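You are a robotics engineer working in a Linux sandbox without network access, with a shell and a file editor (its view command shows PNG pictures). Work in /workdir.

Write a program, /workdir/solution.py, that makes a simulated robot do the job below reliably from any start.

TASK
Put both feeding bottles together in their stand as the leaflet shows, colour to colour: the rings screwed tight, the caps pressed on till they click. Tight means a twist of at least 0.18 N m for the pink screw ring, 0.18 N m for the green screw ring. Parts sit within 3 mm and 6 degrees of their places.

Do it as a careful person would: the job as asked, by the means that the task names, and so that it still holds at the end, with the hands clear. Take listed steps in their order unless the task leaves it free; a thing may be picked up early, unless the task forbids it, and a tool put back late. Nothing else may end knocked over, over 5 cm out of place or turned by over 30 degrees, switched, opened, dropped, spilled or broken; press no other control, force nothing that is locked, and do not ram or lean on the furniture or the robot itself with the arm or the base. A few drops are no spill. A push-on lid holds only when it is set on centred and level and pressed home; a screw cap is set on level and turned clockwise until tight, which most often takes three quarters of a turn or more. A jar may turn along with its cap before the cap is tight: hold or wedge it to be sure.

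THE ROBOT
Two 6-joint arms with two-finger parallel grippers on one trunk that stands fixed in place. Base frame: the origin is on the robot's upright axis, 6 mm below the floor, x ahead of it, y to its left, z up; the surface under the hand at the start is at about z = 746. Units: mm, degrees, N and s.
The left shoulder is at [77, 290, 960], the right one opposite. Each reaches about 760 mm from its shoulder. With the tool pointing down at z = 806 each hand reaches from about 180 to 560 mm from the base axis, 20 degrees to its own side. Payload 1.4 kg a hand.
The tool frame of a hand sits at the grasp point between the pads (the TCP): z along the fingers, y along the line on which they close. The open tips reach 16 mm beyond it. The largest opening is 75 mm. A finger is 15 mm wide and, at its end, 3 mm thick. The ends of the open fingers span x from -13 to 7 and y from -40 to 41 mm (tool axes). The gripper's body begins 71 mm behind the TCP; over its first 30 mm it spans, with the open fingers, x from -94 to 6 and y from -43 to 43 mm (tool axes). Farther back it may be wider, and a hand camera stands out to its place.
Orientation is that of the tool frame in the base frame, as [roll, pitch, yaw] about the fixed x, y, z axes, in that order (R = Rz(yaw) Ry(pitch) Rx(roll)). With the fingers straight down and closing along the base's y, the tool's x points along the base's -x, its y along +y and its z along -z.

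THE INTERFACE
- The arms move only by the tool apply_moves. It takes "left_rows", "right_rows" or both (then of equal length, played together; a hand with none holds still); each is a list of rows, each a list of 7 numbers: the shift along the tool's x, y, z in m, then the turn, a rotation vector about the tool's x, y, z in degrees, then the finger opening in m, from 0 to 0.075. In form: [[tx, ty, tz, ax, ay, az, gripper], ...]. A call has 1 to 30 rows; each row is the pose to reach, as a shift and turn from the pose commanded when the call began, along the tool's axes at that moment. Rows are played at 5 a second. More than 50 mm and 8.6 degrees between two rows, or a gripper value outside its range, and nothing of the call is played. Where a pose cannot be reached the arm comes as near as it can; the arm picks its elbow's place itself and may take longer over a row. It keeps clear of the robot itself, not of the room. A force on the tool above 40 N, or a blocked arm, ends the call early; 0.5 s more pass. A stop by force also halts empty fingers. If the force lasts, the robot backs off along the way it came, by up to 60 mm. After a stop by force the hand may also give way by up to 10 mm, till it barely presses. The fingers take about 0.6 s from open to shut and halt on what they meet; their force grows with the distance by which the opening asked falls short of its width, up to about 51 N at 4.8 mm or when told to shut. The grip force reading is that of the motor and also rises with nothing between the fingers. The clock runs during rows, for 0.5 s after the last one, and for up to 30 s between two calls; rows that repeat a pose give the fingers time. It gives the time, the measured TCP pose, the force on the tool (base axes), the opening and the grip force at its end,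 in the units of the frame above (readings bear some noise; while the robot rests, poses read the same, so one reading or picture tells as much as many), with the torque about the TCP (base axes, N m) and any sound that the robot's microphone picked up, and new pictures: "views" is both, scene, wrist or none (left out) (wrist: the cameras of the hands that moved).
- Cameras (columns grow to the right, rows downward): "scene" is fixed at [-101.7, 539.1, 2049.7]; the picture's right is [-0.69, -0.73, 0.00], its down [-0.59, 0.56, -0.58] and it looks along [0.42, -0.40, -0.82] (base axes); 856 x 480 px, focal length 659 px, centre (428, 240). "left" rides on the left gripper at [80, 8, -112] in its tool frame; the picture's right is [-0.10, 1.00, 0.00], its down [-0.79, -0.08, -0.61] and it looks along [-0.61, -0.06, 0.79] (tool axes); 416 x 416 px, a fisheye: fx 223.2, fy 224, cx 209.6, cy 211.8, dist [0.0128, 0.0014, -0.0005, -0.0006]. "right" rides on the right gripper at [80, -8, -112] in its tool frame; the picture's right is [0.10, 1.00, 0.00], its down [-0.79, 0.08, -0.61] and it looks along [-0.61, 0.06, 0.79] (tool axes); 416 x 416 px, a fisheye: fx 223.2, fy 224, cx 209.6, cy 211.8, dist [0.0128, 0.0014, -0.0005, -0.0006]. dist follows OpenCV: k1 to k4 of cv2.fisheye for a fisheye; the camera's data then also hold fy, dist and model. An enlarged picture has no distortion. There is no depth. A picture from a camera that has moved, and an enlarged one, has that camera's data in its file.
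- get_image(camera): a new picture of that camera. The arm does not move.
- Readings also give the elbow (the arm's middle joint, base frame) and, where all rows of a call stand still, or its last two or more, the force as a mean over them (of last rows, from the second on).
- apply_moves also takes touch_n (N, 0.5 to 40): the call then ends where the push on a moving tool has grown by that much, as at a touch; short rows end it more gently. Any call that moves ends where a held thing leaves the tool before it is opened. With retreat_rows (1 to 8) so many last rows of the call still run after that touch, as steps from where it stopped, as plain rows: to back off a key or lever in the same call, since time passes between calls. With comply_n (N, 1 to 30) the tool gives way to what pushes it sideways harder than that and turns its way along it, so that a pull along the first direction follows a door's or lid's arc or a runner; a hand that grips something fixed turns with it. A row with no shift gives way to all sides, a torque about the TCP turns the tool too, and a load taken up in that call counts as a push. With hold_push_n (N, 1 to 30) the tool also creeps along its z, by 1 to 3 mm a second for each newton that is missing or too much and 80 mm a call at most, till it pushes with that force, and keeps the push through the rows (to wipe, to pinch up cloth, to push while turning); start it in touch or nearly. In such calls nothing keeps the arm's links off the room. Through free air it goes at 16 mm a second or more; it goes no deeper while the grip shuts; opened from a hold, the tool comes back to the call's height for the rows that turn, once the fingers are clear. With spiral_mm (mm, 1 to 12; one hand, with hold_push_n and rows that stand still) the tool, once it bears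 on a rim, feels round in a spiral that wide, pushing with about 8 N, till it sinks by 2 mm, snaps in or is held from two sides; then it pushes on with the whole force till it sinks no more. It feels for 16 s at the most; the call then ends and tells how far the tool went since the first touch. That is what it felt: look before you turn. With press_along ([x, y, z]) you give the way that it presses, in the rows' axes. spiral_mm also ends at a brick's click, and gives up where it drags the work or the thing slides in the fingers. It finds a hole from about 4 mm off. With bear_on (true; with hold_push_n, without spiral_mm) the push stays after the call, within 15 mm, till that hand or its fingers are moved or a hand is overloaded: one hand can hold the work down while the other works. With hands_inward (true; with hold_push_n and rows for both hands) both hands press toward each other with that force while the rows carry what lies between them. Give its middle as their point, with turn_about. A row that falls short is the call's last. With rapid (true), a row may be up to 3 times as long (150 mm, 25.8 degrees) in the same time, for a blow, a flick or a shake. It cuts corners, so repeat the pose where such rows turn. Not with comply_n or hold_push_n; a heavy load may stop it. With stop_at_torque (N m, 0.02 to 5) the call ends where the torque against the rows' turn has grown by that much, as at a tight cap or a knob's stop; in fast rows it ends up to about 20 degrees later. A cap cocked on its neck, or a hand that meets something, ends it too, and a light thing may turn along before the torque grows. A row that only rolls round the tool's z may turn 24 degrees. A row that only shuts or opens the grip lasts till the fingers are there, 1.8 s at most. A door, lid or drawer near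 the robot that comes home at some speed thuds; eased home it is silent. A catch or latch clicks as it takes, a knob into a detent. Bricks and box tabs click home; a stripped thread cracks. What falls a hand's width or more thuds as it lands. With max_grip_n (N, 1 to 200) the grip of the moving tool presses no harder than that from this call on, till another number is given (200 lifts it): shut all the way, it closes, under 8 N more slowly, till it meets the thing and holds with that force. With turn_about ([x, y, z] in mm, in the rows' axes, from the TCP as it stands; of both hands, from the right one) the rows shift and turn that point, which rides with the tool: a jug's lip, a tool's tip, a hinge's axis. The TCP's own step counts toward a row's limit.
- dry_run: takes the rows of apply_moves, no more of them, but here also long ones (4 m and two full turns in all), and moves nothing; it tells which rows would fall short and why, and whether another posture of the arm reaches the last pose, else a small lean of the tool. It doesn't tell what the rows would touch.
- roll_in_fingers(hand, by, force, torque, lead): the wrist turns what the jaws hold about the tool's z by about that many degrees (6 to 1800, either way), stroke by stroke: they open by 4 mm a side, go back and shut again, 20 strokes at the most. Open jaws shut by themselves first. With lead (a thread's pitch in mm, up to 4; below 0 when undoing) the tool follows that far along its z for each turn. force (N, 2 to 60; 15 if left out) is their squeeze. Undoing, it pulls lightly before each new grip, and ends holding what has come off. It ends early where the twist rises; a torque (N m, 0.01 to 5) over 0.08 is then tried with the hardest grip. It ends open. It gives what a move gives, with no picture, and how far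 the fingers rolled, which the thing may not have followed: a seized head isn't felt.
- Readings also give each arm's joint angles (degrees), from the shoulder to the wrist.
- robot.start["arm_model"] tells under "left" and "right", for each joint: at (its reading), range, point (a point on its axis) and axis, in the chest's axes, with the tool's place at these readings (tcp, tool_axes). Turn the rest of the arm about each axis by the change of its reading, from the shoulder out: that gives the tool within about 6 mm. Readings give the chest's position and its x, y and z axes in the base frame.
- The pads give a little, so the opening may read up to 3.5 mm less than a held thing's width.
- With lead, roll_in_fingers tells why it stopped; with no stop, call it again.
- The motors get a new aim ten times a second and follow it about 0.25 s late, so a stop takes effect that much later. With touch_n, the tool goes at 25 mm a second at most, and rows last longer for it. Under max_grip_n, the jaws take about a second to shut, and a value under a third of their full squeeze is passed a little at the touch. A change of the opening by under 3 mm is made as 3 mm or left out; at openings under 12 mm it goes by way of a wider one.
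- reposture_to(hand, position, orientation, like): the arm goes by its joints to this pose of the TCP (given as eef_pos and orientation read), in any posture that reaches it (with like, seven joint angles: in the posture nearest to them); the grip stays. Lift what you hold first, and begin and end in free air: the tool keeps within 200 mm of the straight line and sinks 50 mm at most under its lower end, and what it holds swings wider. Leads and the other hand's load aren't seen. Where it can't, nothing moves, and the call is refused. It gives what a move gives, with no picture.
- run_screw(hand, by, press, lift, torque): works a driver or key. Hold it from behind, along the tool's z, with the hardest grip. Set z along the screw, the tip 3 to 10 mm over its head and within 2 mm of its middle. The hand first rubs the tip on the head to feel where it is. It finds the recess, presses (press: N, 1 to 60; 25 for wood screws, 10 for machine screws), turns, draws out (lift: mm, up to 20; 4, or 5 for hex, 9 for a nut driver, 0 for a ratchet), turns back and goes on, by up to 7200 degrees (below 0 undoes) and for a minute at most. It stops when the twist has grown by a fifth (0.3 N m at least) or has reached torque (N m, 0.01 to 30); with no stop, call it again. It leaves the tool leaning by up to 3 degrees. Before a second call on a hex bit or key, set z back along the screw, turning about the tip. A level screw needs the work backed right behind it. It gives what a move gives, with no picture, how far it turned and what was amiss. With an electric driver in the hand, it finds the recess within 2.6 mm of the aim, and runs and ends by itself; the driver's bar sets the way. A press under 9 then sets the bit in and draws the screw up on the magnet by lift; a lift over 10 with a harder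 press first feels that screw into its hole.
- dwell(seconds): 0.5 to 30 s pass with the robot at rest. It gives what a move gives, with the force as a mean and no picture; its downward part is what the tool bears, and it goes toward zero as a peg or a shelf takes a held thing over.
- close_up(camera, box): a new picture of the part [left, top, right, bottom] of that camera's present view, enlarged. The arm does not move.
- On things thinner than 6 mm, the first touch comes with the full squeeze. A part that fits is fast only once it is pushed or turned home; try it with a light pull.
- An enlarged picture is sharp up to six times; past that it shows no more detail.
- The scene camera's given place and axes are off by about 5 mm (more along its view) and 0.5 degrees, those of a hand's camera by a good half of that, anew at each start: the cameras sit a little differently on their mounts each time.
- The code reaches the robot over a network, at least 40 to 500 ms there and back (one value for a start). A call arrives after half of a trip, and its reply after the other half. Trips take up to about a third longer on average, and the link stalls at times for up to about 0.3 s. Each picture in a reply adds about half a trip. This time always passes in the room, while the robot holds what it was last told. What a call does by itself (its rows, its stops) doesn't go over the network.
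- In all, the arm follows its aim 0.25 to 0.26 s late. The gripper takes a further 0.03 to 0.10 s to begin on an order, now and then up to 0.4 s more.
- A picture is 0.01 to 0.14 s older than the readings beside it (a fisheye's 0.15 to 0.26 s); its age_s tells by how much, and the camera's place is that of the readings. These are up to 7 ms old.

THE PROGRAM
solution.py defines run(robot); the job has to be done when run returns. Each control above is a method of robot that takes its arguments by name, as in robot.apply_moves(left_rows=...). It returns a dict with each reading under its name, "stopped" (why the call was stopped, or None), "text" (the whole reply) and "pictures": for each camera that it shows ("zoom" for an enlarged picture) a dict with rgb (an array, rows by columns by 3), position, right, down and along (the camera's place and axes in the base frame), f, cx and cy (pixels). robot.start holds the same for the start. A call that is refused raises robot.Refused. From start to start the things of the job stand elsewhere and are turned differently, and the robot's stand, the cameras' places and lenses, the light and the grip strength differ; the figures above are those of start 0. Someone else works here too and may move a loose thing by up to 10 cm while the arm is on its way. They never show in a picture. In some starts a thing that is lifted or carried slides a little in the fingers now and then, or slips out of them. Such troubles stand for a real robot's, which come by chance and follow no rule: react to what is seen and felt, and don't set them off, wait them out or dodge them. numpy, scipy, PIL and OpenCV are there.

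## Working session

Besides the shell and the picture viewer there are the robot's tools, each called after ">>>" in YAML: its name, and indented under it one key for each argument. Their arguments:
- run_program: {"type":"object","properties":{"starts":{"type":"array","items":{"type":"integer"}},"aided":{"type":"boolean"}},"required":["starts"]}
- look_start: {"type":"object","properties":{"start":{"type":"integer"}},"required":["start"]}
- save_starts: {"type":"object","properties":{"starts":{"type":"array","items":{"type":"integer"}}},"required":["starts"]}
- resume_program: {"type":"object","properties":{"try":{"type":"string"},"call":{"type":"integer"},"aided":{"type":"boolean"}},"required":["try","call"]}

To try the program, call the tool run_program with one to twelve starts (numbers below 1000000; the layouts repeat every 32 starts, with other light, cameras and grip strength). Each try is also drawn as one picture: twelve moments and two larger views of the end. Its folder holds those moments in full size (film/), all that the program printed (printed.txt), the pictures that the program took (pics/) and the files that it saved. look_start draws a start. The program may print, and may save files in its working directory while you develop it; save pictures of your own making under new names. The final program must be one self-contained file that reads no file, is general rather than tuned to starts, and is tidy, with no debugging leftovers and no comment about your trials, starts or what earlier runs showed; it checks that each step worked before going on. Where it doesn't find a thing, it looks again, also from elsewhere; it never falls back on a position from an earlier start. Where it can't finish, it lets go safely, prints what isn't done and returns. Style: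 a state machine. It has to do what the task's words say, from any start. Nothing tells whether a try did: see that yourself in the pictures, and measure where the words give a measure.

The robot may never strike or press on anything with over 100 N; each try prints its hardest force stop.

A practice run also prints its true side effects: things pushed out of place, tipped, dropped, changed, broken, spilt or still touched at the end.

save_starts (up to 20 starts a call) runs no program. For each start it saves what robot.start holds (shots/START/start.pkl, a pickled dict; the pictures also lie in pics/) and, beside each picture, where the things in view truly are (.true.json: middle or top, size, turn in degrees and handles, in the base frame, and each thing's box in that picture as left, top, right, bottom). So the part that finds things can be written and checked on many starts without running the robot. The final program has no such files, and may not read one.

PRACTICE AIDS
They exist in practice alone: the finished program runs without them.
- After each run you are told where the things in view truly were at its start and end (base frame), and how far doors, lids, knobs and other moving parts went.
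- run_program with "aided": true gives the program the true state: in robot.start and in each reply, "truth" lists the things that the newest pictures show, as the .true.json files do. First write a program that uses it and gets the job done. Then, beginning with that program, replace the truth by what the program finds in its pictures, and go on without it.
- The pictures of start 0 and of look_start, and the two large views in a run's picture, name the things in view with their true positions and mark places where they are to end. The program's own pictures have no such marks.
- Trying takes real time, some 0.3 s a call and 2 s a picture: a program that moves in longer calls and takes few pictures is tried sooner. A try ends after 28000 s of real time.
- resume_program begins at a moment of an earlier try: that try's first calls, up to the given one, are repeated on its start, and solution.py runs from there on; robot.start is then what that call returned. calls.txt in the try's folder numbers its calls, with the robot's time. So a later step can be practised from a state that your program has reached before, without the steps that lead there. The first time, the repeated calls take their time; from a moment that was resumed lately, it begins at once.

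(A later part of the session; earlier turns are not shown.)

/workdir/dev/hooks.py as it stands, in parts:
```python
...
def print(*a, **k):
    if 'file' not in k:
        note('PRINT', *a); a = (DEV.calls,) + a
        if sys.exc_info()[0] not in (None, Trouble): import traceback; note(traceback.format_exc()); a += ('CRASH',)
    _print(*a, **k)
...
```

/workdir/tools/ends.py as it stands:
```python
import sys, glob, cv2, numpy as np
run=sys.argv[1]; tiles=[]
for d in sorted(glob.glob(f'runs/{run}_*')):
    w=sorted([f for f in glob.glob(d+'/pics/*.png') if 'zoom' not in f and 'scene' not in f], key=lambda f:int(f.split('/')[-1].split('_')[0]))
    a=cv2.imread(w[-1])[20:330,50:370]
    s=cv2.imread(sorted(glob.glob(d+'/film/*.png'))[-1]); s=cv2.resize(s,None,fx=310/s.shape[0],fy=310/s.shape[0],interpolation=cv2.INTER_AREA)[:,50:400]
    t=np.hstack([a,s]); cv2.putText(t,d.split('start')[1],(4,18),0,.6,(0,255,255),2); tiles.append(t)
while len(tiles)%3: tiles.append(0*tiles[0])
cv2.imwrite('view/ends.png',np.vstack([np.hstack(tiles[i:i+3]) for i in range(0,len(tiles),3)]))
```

>>> run_program:
  starts: [1088,1120,1082,1063,1064,1065,1066,1067,1068,1069,1070,1071]

```text
start 1088: the program ran to its end; ended at 1244 s after 674 calls; force stops 0; side effects: none; picture: runs/060_start1088/film.png
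truly, at the start (base frame, mm): beech bottle stand middle [494.0, -19.0, 753.0], turned -14.0 degrees; pink feeding bottle middle [630.0, -409.0, 798.0], turned -101.0 degrees; blue vent tube middle [459.0, 196.0, 748.0], turned -9.0 degrees; amber teat middle [435.0, -333.0, 755.0], turned 52.0 degrees; green feeding bottle middle [482.0, 308.0, 798.0], turned -80.0 degrees; blue vent tube middle [796.0, 297.0, 747.0], turned -18.0 degrees; amber teat middle [640.0, -29.0, 755.0], turned -127.0 degrees; pink screw ring middle [617.0, 103.0, 747.0], turned -167.0 degrees; pink teat cap middle [339.0, -196.0, 760.0], turned -123.0 degrees; green screw ring middle [324.0, -398.0, 747.0], turned 0.0 degrees; green teat cap middle [490.0, -210.0, 760.0], turned 109.0 degrees; white draining block middle [620.0, 244.0, 753.0], turned -98.0 degrees
truly, at the end (base frame, mm): beech bottle stand middle [494.0, -17.0, 753.0], turned -15.0 degrees; pink feeding bottle middle [445.0, -3.0, 806.0], turned 156.0 degrees; blue vent tube middle [543.0, -32.0, 827.0], turned -169.0 degrees; green feeding bottle middle [543.0, -31.0, 806.0], turned 67.0 degrees; blue vent tube middle [445.0, -4.0, 827.0], turned -119.0 degrees; pink screw ring middle [445.0, -3.0, 869.0], turned -145.0 degrees; pink teat cap middle [445.0, -3.0, 899.0], turned -98.0 degrees; green screw ring middle [543.0, -31.0, 869.0], turned 20.0 degrees; green teat cap middle [543.0, -31.0, 899.0], turned 171.0 degrees
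Both bottles are put together in their stand.

start 1120: the program ran to its end; ended at 1068 s after 582 calls; force stops 0; side effects: none; picture: runs/060_start1120/film.png
truly, at the start (base frame, mm): beech bottle stand middle [494.0, -19.0, 763.0], turned -14.0 degrees; pink feeding bottle middle [630.0, -409.0, 808.0], turned -101.0 degrees; blue vent tube middle [460.0, 195.0, 758.0], turned -9.0 degrees; amber teat middle [435.0, -333.0, 765.0], turned 52.0 degrees; green feeding bottle middle [483.0, 308.0, 808.0], turned -80.0 degrees; blue vent tube middle [796.0, 296.0, 757.0], turned -18.0 degrees; amber teat middle [640.0, -29.0, 765.0], turned -127.0 degrees; pink screw ring middle [618.0, 102.0, 757.0], turned -167.0 degrees; pink teat cap middle [339.0, -196.0, 770.0], turned -123.0 degrees; green screw ring middle [324.0, -399.0, 757.0], turned 0.0 degrees; green teat cap middle [490.0, -211.0, 770.0], turned 109.0 degrees
truly, at the end (base frame, mm): beech bottle stand middle [492.0, -19.0, 763.0], turned -15.0 degrees; pink feeding bottle middle [442.0, -5.0, 816.0], turned 167.0 degrees; blue vent tube middle [541.0, -33.0, 837.0], turned -111.0 degrees; amber teat middle [542.0, -33.0, 905.0], turned -51.0 degrees; green feeding bottle middle [542.0, -33.0, 816.0], turned 108.0 degrees; blue vent tube middle [442.0, -5.0, 837.0], turned -156.0 degrees; amber teat middle [442.0, -5.0, 905.0], turned -177.0 degrees; pink screw ring middle [442.0, -5.0, 879.0], turned -144.0 degrees; pink teat cap middle [442.0, -5.0, 909.0], turned -104.0 degrees; green screw ring middle [542.0, -33.0, 879.0], turned 82.0 degrees; green teat cap middle [542.0, -33.0, 909.0], turned 175.0 degrees
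check: the blue tube does not sit in its place
Both bottles are put together in their stand.

start 1082: the program ran to its end; ended at 1055 s after 567 calls; force stops 0; side effects: none; picture: runs/060_start1082/film.png
truly, at the start (base frame, mm): beech bottle stand middle [359.0, 111.0, 756.0], turned 78.0 degrees; pink feeding bottle middle [348.0, -195.0, 801.0], turned 23.0 degrees; blue vent tube middle [469.0, -242.0, 750.0], turned -63.0 degrees; amber teat middle [272.0, -289.0, 758.0], turned -157.0 degrees; green feeding bottle middle [346.0, -99.0, 801.0], turned 112.0 degrees; blue vent tube middle [643.0, -11.0, 750.0], turned 165.0 degrees; amber teat middle [203.0, -242.0, 758.0], turned 16.0 degrees; pink screw ring middle [261.0, -66.0, 750.0], turned -86.0 degrees; pink teat cap middle [333.0, -578.0, 763.0], turned 3.0 degrees; green screw ring middle [445.0, -478.0, 750.0], turned -152.0 degrees; green teat cap middle [257.0, -370.0, 763.0], turned -139.0 degrees; white draining block middle [523.0, 115.0, 756.0], turned -99.0 degrees
truly, at the end (base frame, mm): beech bottle stand middle [358.0, 112.0, 756.0], turned 78.0 degrees; pink feeding bottle middle [347.0, 61.0, 809.0], turned -88.0 degrees; blue vent tube middle [368.0, 163.0, 830.0], turned -41.0 degrees; green feeding bottle middle [368.0, 163.0, 809.0], turned -73.0 degrees; pink screw ring middle [347.0, 61.0, 871.0], turned 67.0 degrees; pink teat cap middle [347.0, 61.0, 901.0], turned 141.0 degrees; green screw ring middle [368.0, 163.0, 871.0], turned -54.0 degrees; green teat cap middle [368.0, 163.0, 901.0], turned -1.0 degrees
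Both bottles are put together in their stand.

start 1063: the program ran to its end; ended at 986 s after 553 calls; force stops 0; side effects: none; picture: runs/060_start1063/film.png
truly, at the start (base frame, mm): beech bottle stand middle [453.0, 24.0, 766.0], turned 111.0 degrees; pink feeding bottle middle [439.0, -378.0, 811.0], turned -124.0 degrees; blue vent tube middle [556.0, 202.0, 761.0], turned 1.0 degrees; amber teat middle [514.0, -185.0, 768.0], turned 10.0 degrees; green feeding bottle middle [378.0, 303.0, 811.0], turned 113.0 degrees; blue vent tube middle [359.0, 191.0, 761.0], turned 47.0 degrees; amber teat middle [575.0, 48.0, 768.0], turned -119.0 degrees; pink screw ring middle [423.0, 421.0, 760.0], turned 122.0 degrees; pink teat cap middle [433.0, -132.0, 773.0], turned -169.0 degrees; green screw ring middle [632.0, -15.0, 760.0], turned -61.0 degrees; green teat cap middle [597.0, -375.0, 773.0], turned 131.0 degrees; white draining block middle [525.0, 328.0, 766.0], turned -77.0 degrees
truly, at the end (base frame, mm): beech bottle stand middle [450.0, 26.0, 766.0], turned 110.0 degrees; pink feeding bottle middle [469.0, -23.0, 819.0], turned 135.0 degrees; green feeding bottle middle [432.0, 74.0, 819.0], turned -92.0 degrees; blue vent tube middle [432.0, 74.0, 840.0], turned -65.0 degrees; pink screw ring middle [469.0, -23.0, 882.0], turned -169.0 degrees; pink teat cap middle [469.0, -23.0, 912.0], turned 163.0 degrees; green screw ring middle [432.0, 74.0, 882.0], turned -20.0 degrees; green teat cap middle [432.0, 74.0, 912.0], turned -153.0 degrees; white draining block middle [525.0, 328.0, 766.0], turned -77.0 degrees
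Both bottles are put together in their stand.

start 1064: the program ran to its end; ended at 1195 s after 658 calls; force stops 0; side effects: none; picture: runs/060_start1064/film.png
truly, at the start (base frame, mm): beech bottle stand middle [430.0, -22.0, 762.0], turned -22.0 degrees; pink feeding bottle middle [341.0, -149.0, 807.0], turned -122.0 degrees; blue vent tube middle [411.0, 143.0, 756.0], turned 1.0 degrees; amber teat middle [664.0, -254.0, 764.0], turned -121.0 degrees; green feeding bottle middle [637.0, -68.0, 807.0], turned -178.0 degrees; blue vent tube middle [397.0, 289.0, 757.0], turned 49.0 degrees; amber teat middle [543.0, 407.0, 764.0], turned -29.0 degrees; pink screw ring middle [559.0, 92.0, 756.0], turned 98.0 degrees; pink teat cap middle [604.0, -166.0, 769.0], turned -7.0 degrees; green screw ring middle [392.0, -428.0, 756.0], turned -131.0 degrees; green teat cap middle [587.0, -420.0, 769.0], turned 104.0 degrees; white draining block middle [584.0, 282.0, 762.0], turned -93.0 degrees
truly, at the end (base frame, mm): beech bottle stand middle [429.0, -22.0, 762.0], turned -23.0 degrees; pink feeding bottle middle [381.0, -2.0, 815.0], turned 94.0 degrees; blue vent tube middle [382.0, -1.0, 836.0], turned -49.0 degrees; green feeding bottle middle [477.0, -42.0, 815.0], turned 61.0 degrees; blue vent tube middle [476.0, -41.0, 836.0], turned -131.0 degrees; pink screw ring middle [381.0, -2.0, 878.0], turned 118.0 degrees; pink teat cap middle [381.0, -2.0, 908.0], turned 21.0 degrees; green screw ring middle [477.0, -42.0, 878.0], turned -22.0 degrees; green teat cap middle [477.0, -42.0, 908.0], turned 131.0 degrees
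truly, parts that move: white pizza box lid flap turns from 90 (shut) to 0 (open) degrees: 0 at the start, 0 to 0 on the way, 0 at the end
lower: the amber teat has tipped in the fingers
lower: the pink ring does not go down into its place
lift: stopped in row 6 (right hand): the held thing left the tool; the commanded pose is now the measured one
Both bottles are put together in their stand.

start 1065: the program ran to its end; ended at 1050 s after 553 calls; force stops 0; side effects: none; picture: runs/060_start1065/film.png
truly, at the start (base frame, mm): beech bottle stand middle [510.0, -126.0, 749.0], turned 82.0 degrees; pink feeding bottle middle [373.0, -493.0, 794.0], turned -16.0 degrees; blue vent tube middle [480.0, 386.0, 744.0], turned 53.0 degrees; amber teat middle [538.0, -282.0, 751.0], turned -1.0 degrees; green feeding bottle middle [347.0, 77.0, 794.0], turned 151.0 degrees; blue vent tube middle [425.0, 249.0, 744.0], turned -81.0 degrees; amber teat middle [490.0, 157.0, 751.0], turned -122.0 degrees; pink screw ring middle [499.0, 68.0, 743.0], turned 47.0 degrees; pink teat cap middle [333.0, -343.0, 756.0], turned 32.0 degrees; green screw ring middle [587.0, -442.0, 743.0], turned 163.0 degrees; green teat cap middle [358.0, -263.0, 756.0], turned -101.0 degrees; white draining block middle [584.0, 211.0, 749.0], turned -92.0 degrees
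truly, at the end (base frame, mm): beech bottle stand middle [509.0, -126.0, 749.0], turned 81.0 degrees; pink feeding bottle middle [499.0, -178.0, 802.0], turned -111.0 degrees; blue vent tube middle [499.0, -179.0, 823.0], turned -69.0 degrees; amber teat middle [499.0, -179.0, 891.0], turned -138.0 degrees; green feeding bottle middle [516.0, -75.0, 802.0], turned -112.0 degrees; blue vent tube middle [516.0, -75.0, 823.0], turned -142.0 degrees; amber teat middle [516.0, -75.0, 891.0], turned 86.0 degrees; pink screw ring middle [499.0, -178.0, 865.0], turned 77.0 degrees; pink teat cap middle [499.0, -178.0, 895.0], turned -7.0 degrees; green screw ring middle [516.0, -75.0, 865.0], turned -155.0 degrees; green teat cap middle [516.0, -75.0, 895.0], turned -9.0 degrees
Both bottles are put together in their stand.

start 1066: the program ran to its end; ended at 1151 s after 644 calls; force stops 0; side effects: none; picture: runs/060_start1066/film.png
truly, at the start (base frame, mm): beech bottle stand middle [553.0, -121.0, 751.0], turned 50.0 degrees; pink feeding bottle middle [477.0, -487.0, 796.0], turned -41.0 degrees; blue vent tube middle [510.0, 189.0, 745.0], turned -45.0 degrees; amber teat middle [340.0, -258.0, 753.0], turned 170.0 degrees; green feeding bottle middle [361.0, 5.0, 796.0], turned -144.0 degrees; blue vent tube middle [603.0, 92.0, 745.0], turned 125.0 degrees; amber teat middle [383.0, 202.0, 753.0], turned -42.0 degrees; pink screw ring middle [382.0, -164.0, 744.0], turned -111.0 degrees; pink teat cap middle [511.0, -367.0, 758.0], turned -13.0 degrees; green screw ring middle [367.0, -410.0, 744.0], turned -177.0 degrees; green teat cap middle [616.0, -307.0, 758.0], turned -132.0 degrees
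truly, at the end (base frame, mm): beech bottle stand middle [551.0, -122.0, 751.0], turned 49.0 degrees; pink feeding bottle middle [517.0, -161.0, 804.0], turned -88.0 degrees; blue vent tube middle [517.0, -160.0, 825.0], turned -41.0 degrees; green feeding bottle middle [584.0, -83.0, 804.0], turned 19.0 degrees; blue vent tube middle [585.0, -83.0, 825.0], turned -166.0 degrees; pink screw ring middle [517.0, -161.0, 866.0], turned -83.0 degrees; pink teat cap middle [517.0, -161.0, 896.0], turned -14.0 degrees; green screw ring middle [584.0, -83.0, 866.0], turned -9.0 degrees; green teat cap middle [584.0, -83.0, 896.0], turned -118.0 degrees
carry: stopped in row 9 (left hand): the held thing left the tool; the commanded pose is now the measured one
lift: stopped in row 8 (right hand): the held thing left the tool; the commanded pose is now the measured one
Both bottles are put together in their stand.

start 1067: the program ran to its end; ended at 1150 s after 530 calls; force stops 0; side effects: none; picture: runs/060_start1067/film.png
truly, at the start (base frame, mm): beech bottle stand middle [478.0, 64.0, 768.0], turned -79.0 degrees; pink feeding bottle middle [654.0, -27.0, 813.0], turned -59.0 degrees; blue vent tube middle [442.0, 543.0, 762.0], turned 87.0 degrees; amber teat middle [501.0, -85.0, 770.0], turned -76.0 degrees; green feeding bottle middle [528.0, 314.0, 813.0], turned 54.0 degrees; blue vent tube middle [402.0, 240.0, 762.0], turned -1.0 degrees; amber teat middle [556.0, 139.0, 770.0], turned -25.0 degrees; pink screw ring middle [374.0, 329.0, 762.0], turned -58.0 degrees; pink teat cap middle [351.0, 40.0, 775.0], turned -94.0 degrees; green screw ring middle [417.0, -103.0, 762.0], turned -145.0 degrees; green teat cap middle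 [657.0, -271.0, 775.0], turned -86.0 degrees; white draining block middle [506.0, 424.0, 768.0], turned -79.0 degrees
truly, at the end (base frame, mm): beech bottle stand middle [477.0, 65.0, 768.0], turned -79.0 degrees; pink feeding bottle middle [466.0, 116.0, 821.0], turned 132.0 degrees; blue vent tube middle [466.0, 116.0, 842.0], turned -75.0 degrees; green feeding bottle middle [487.0, 13.0, 821.0], turned -90.0 degrees; blue vent tube middle [487.0, 13.0, 842.0], turned -5.0 degrees; pink screw ring middle [466.0, 116.0, 884.0], turned 16.0 degrees; pink teat cap middle [466.0, 116.0, 913.0], turned -33.0 degrees; green screw ring middle [487.0, 13.0, 884.0], turned -105.0 degrees; green teat cap middle [487.0, 13.0, 913.0], turned -41.0 degrees; white draining block middle [506.0, 424.0, 768.0], turned -79.0 degrees
Both bottles are put together in their stand.

start 1068: the program ran to its end; ended at 1105 s after 578 calls; force stops 0; side effects: none; picture: runs/060_start1068/film.png
truly, at the start (base frame, mm): beech bottle stand middle [476.0, -7.0, 760.0], turned -95.0 degrees; pink feeding bottle middle [496.0, -167.0, 805.0], turned -94.0 degrees; blue vent tube middle [721.0, 301.0, 754.0], turned -53.0 degrees; amber teat middle [283.0, -130.0, 762.0], turned 81.0 degrees; green feeding bottle middle [315.0, 57.0, 805.0], turned 69.0 degrees; blue vent tube middle [396.0, 287.0, 754.0], turned 41.0 degrees; amber teat middle [409.0, 186.0, 762.0], turned 64.0 degrees; pink screw ring middle [576.0, 141.0, 754.0], turned -109.0 degrees; pink teat cap middle [601.0, -177.0, 767.0], turned -81.0 degrees; green screw ring middle [629.0, -48.0, 754.0], turned 52.0 degrees; green teat cap middle [559.0, -303.0, 767.0], turned 49.0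 degrees; white draining block middle [556.0, 306.0, 760.0], turned -92.0 degrees
truly, at the end (base frame, mm): beech bottle stand middle [474.0, -7.0, 760.0], turned -96.0 degrees; pink feeding bottle middle [480.0, 44.0, 813.0], turned 105.0 degrees; blue vent tube middle [480.0, 45.0, 834.0], turned 59.0 degrees; green feeding bottle middle [468.0, -59.0, 813.0], turned -56.0 degrees; blue vent tube middle [468.0, -59.0, 834.0], turned -13.0 degrees; pink screw ring middle [480.0, 44.0, 875.0], turned -7.0 degrees; pink teat cap middle [480.0, 44.0, 905.0], turned -46.0 degrees; green screw ring middle [468.0, -59.0, 875.0], turned 121.0 degrees; green teat cap middle [468.0, -59.0, 905.0], turned 84.0 degrees; white draining block middle [556.0, 306.0, 760.0], turned -92.0 degrees
Both bottles are put together in their stand.

start 1069: the program ran to its end; ended at 966 s after 537 calls; force stops 0; side effects: none; picture: runs/060_start1069/film.png
truly, at the start (base frame, mm): beech bottle stand middle [348.0, 60.0, 753.0], turned 92.0 degrees; pink feeding bottle middle [657.0, -255.0, 798.0], turned 85.0 degrees; blue vent tube middle [274.0, 256.0, 747.0], turned 125.0 degrees; amber teat middle [336.0, -189.0, 755.0], turned 51.0 degrees; green feeding bottle middle [504.0, 53.0, 798.0], turned 48.0 degrees; blue vent tube middle [403.0, 302.0, 747.0], turned 8.0 degrees; amber teat middle [591.0, 329.0, 755.0], turned -163.0 degrees; pink screw ring middle [435.0, 134.0, 747.0], turned 94.0 degrees; pink teat cap middle [535.0, -252.0, 760.0], turned 76.0 degrees; green screw ring middle [448.0, -249.0, 747.0], turned -93.0 degrees; green teat cap middle [493.0, -66.0, 760.0], turned 140.0 degrees; white draining block middle [477.0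, 398.0, 753.0], turned -84.0 degrees; leaflet middle [723.0, 31.0, 868.0], turned -82.0 degrees
truly, at the end (base frame, mm): beech bottle stand middle [347.0, 59.0, 753.0], turned 92.0 degrees; pink feeding bottle middle [348.0, 7.0, 806.0], turned 71.0 degrees; blue vent tube middle [344.0, 110.0, 827.0], turned -120.0 degrees; green feeding bottle middle [344.0, 110.0, 806.0], turned -52.0 degrees; blue vent tube middle [348.0, 7.0, 827.0], turned -19.0 degrees; pink screw ring middle [348.0, 7.0, 869.0], turned 175.0 degrees; pink teat cap middle [348.0, 7.0, 899.0], turned 119.0 degrees; green screw ring middle [344.0, 110.0, 869.0], turned 81.0 degrees; green teat cap middle [344.0, 110.0, 899.0], turned 162.0 degrees; white draining block middle [477.0, 398.0, 753.0], turned -84.0 degrees
Both bottles are put together in their stand.

start 1070: the program ran to its end; ended at 1371 s after 731 calls; force stops 0; side effects: none; picture: runs/060_start1070/film.png
truly, at the start (base frame, mm): beech bottle stand middle [526.0, 43.0, 749.0], turned 97.0 degrees; pink feeding bottle middle [414.0, -90.0, 794.0], turned 101.0 degrees; blue vent tube middle [533.0, 369.0, 744.0], turned -170.0 degrees; amber teat middle [462.0, -242.0, 751.0], turned -120.0 degrees; green feeding bottle middle [279.0, 85.0, 794.0], turned 77.0 degrees; blue vent tube middle [523.0, 233.0, 744.0], turned -30.0 degrees; amber teat middle [419.0, 222.0, 751.0], turned -43.0 degrees; pink screw ring middle [397.0, 73.0, 743.0], turned 141.0 degrees; pink teat cap middle [607.0, -342.0, 756.0], turned 79.0 degrees; green screw ring middle [643.0, -139.0, 743.0], turned 126.0 degrees; green teat cap middle [421.0, -358.0, 756.0], turned -156.0 degrees; white draining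 block middle [453.0, 374.0, 749.0], turned -78.0 degrees; leaflet middle [764.0, 89.0, 864.0], turned -78.0 degrees
truly, at the end (base frame, mm): beech bottle stand middle [526.0, 42.0, 749.0], turned 96.0 degrees; pink feeding bottle middle [532.0, -9.0, 802.0], turned 32.0 degrees; blue vent tube middle [521.0, 93.0, 823.0], turned 169.0 degrees; green feeding bottle middle [520.0, 93.0, 802.0], turned -110.0 degrees; pink screw ring middle [532.0, -9.0, 865.0], turned -138.0 degrees; pink teat cap middle [532.0, -9.0, 894.0], turned 137.0 degrees; green screw ring middle [520.0, 93.0, 865.0], turned 44.0 degrees; green teat cap middle [520.0, 93.0, 894.0], turned -59.0 degrees; white draining block middle [453.0, 374.0, 749.0], turned -78.0 degrees
check: the blue tube does not sit in its place
Both bottles are put together in their stand.

start 1071: the program ran to its end; ended at 1102 s after 567 calls; force stops 0; side effects: none; picture: runs/060_start1071/film.png
truly, at the start (base frame, mm): beech bottle stand middle [489.0, -45.0, 766.0], turned -83.0 degrees; pink feeding bottle middle [657.0, -212.0, 811.0], turned 75.0 degrees; blue vent tube middle [449.0, 237.0, 761.0], turned -159.0 degrees; amber teat middle [390.0, -58.0, 768.0], turned -175.0 degrees; green feeding bottle middle [626.0, 150.0, 811.0], turned 8.0 degrees; blue vent tube middle [423.0, 133.0, 761.0], turned -95.0 degrees; amber teat middle [586.0, 58.0, 768.0], turned -77.0 degrees; pink screw ring middle [331.0, 272.0, 760.0], turned 145.0 degrees; pink teat cap middle [571.0, -314.0, 773.0], turned 85.0 degrees; green screw ring middle [502.0, -231.0, 760.0], turned -64.0 degrees; green teat cap middle [616.0, -66.0, 773.0], turned 132.0 degrees; white draining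 block middle [558.0, 265.0, 766.0], turned -86.0 degrees
truly, at the end (base frame, mm): beech bottle stand middle [488.0, -46.0, 766.0], turned -84.0 degrees; pink feeding bottle middle [482.0, 6.0, 819.0], turned -67.0 degrees; blue vent tube middle [482.0, 6.0, 840.0], turned -130.0 degrees; green feeding bottle middle [494.0, -98.0, 819.0], turned -56.0 degrees; blue vent tube middle [493.0, -97.0, 840.0], turned 108.0 degrees; pink screw ring middle [482.0, 6.0, 882.0], turned 55.0 degrees; pink teat cap middle [482.0, 6.0, 912.0], turned 121.0 degrees; green screw ring middle [494.0, -98.0, 882.0], turned 77.0 degrees; green teat cap middle [494.0, -98.0, 912.0], turned 108.0 degrees
Both bottles are put together in their stand.
```

```bash
cd /workdir && cmp solution.py dev/final_060.py && echo same && wc -l solution.py && python3 tools/ends.py 060 && ls -la view/ends.png
```

```text
same
2416 solution.py
-rw-r--r-- 1 agent agent 3484066 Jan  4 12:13 view/ends.png
```

View /workdir/view/ends.png

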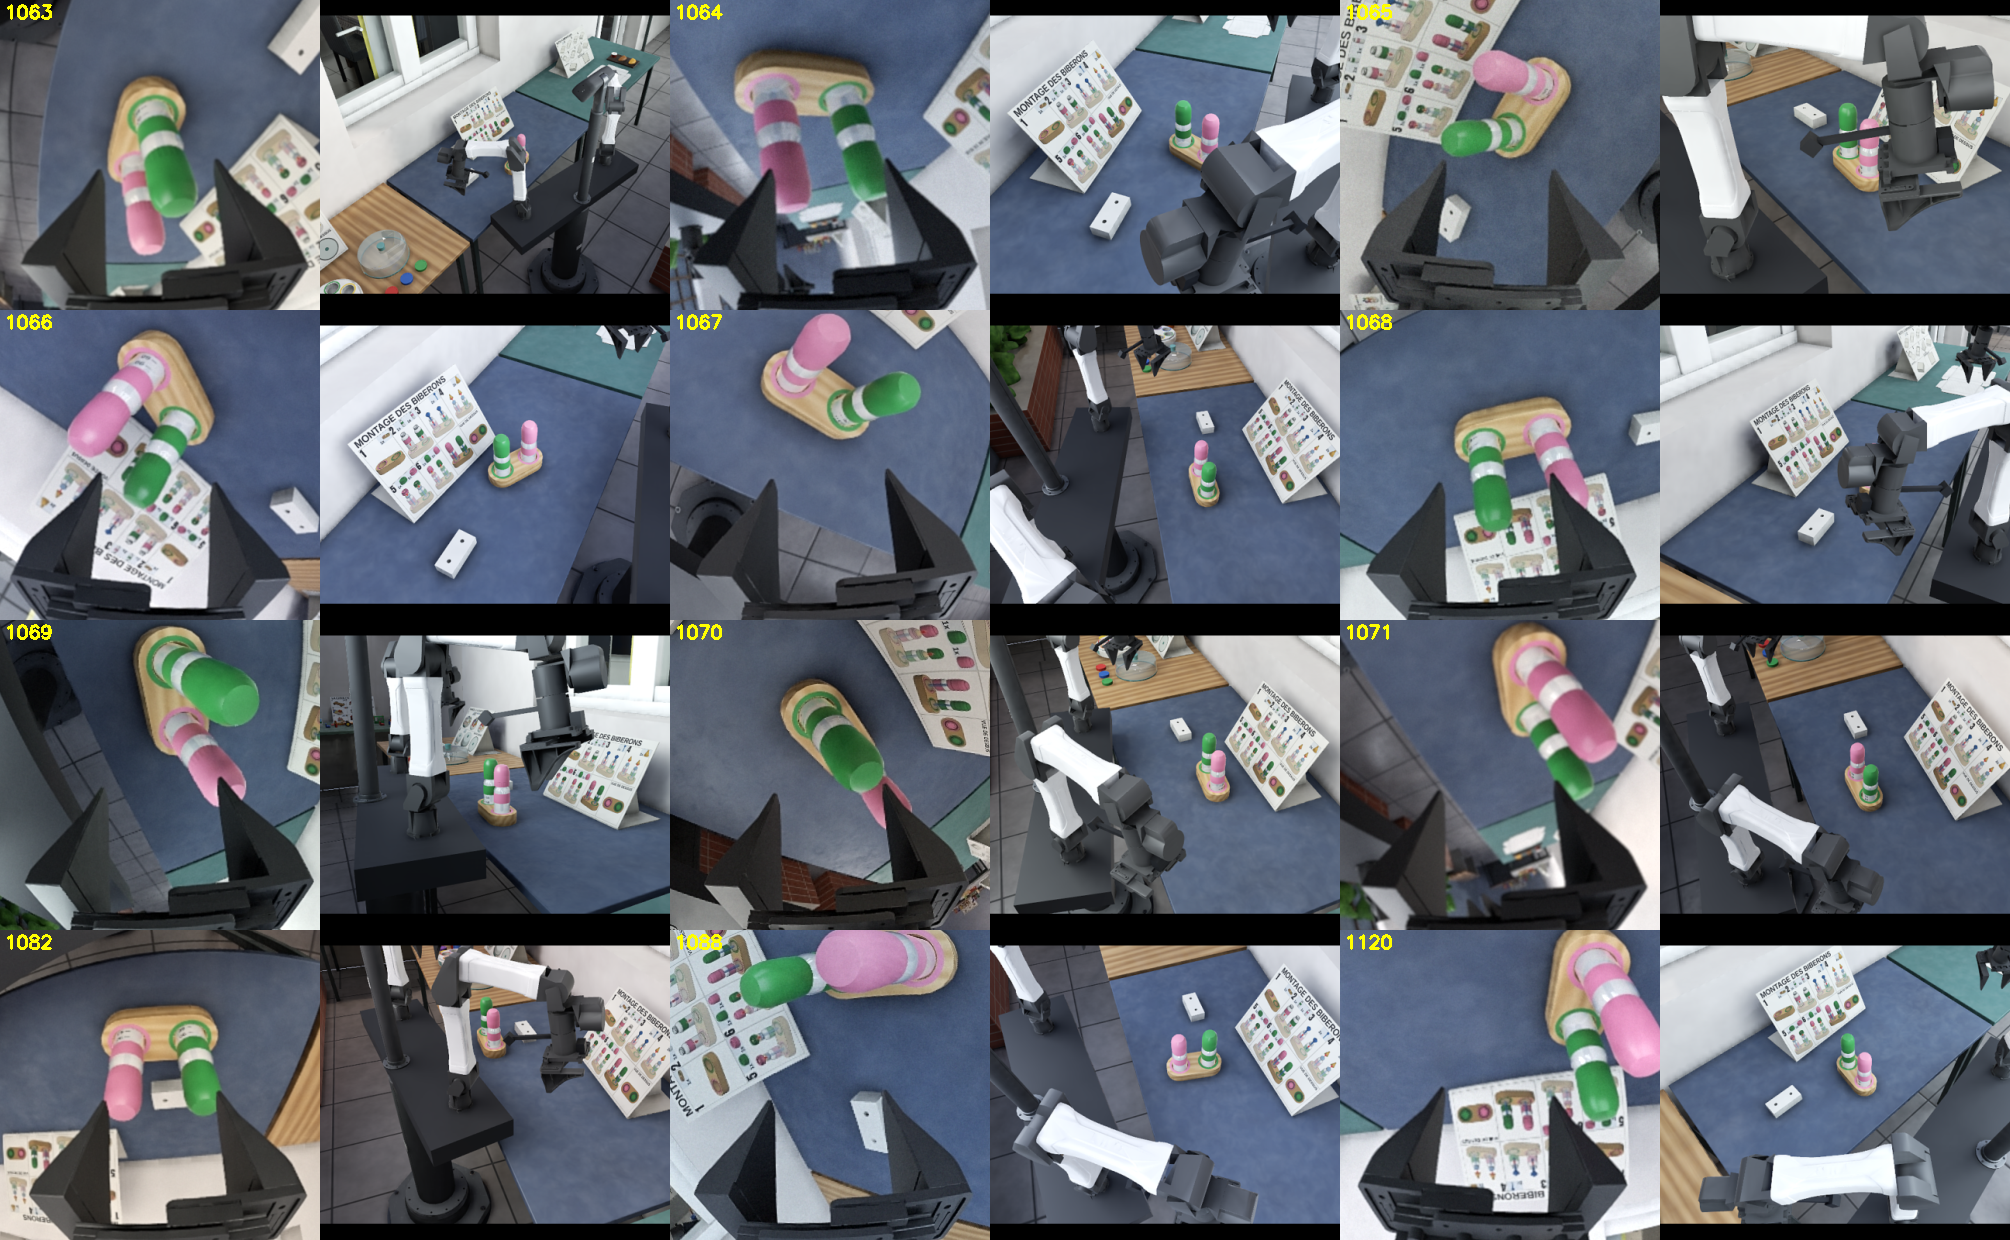

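```bash
cd /workdir && python3 -m py_compile solution.py && echo compiled; grep -nE "^import|^from" solution.py; echo ---; grep -nE "open\(|imwrite|imread|pickle|np\.load|np\.save|truth|\.json|DEBUG|debug|TODO|time\.sleep" solution.py | head; echo ---; grep -niE "#.*(trial|start [0-9]|layout|run [0-9]|earlier|practice)" solution.py | head; echo ---; grep -c "print(" solution.py; python3 -m pyflakes solution.py 2>&1 | head
```

```text
compiled
7:import itertools
8:from contextlib import suppress
9:from dataclasses import dataclass, field
10:from enum import Enum, auto
11:from functools import cached_property
13:import cv2
14:import numpy as np
15:from scipy.ndimage import distance_transform_edt, gaussian_filter1d
16:from scipy.sparse.csgraph import dijkstra
17:from scipy.spatial import ConvexHull
18:from scipy.spatial.distance import cdist
19:from scipy.spatial.transform import Rotation
---
944:    def open(self, gap):
2329:        holder.open(WIDE_OPEN)
2351:        arm.open(self.move.thing.part.opening)
2383:                arm.open(WIDE_OPEN)
2407:                arm.open(WIDE_OPEN)
---
---
2
python3.13: No module named pyflakes
```

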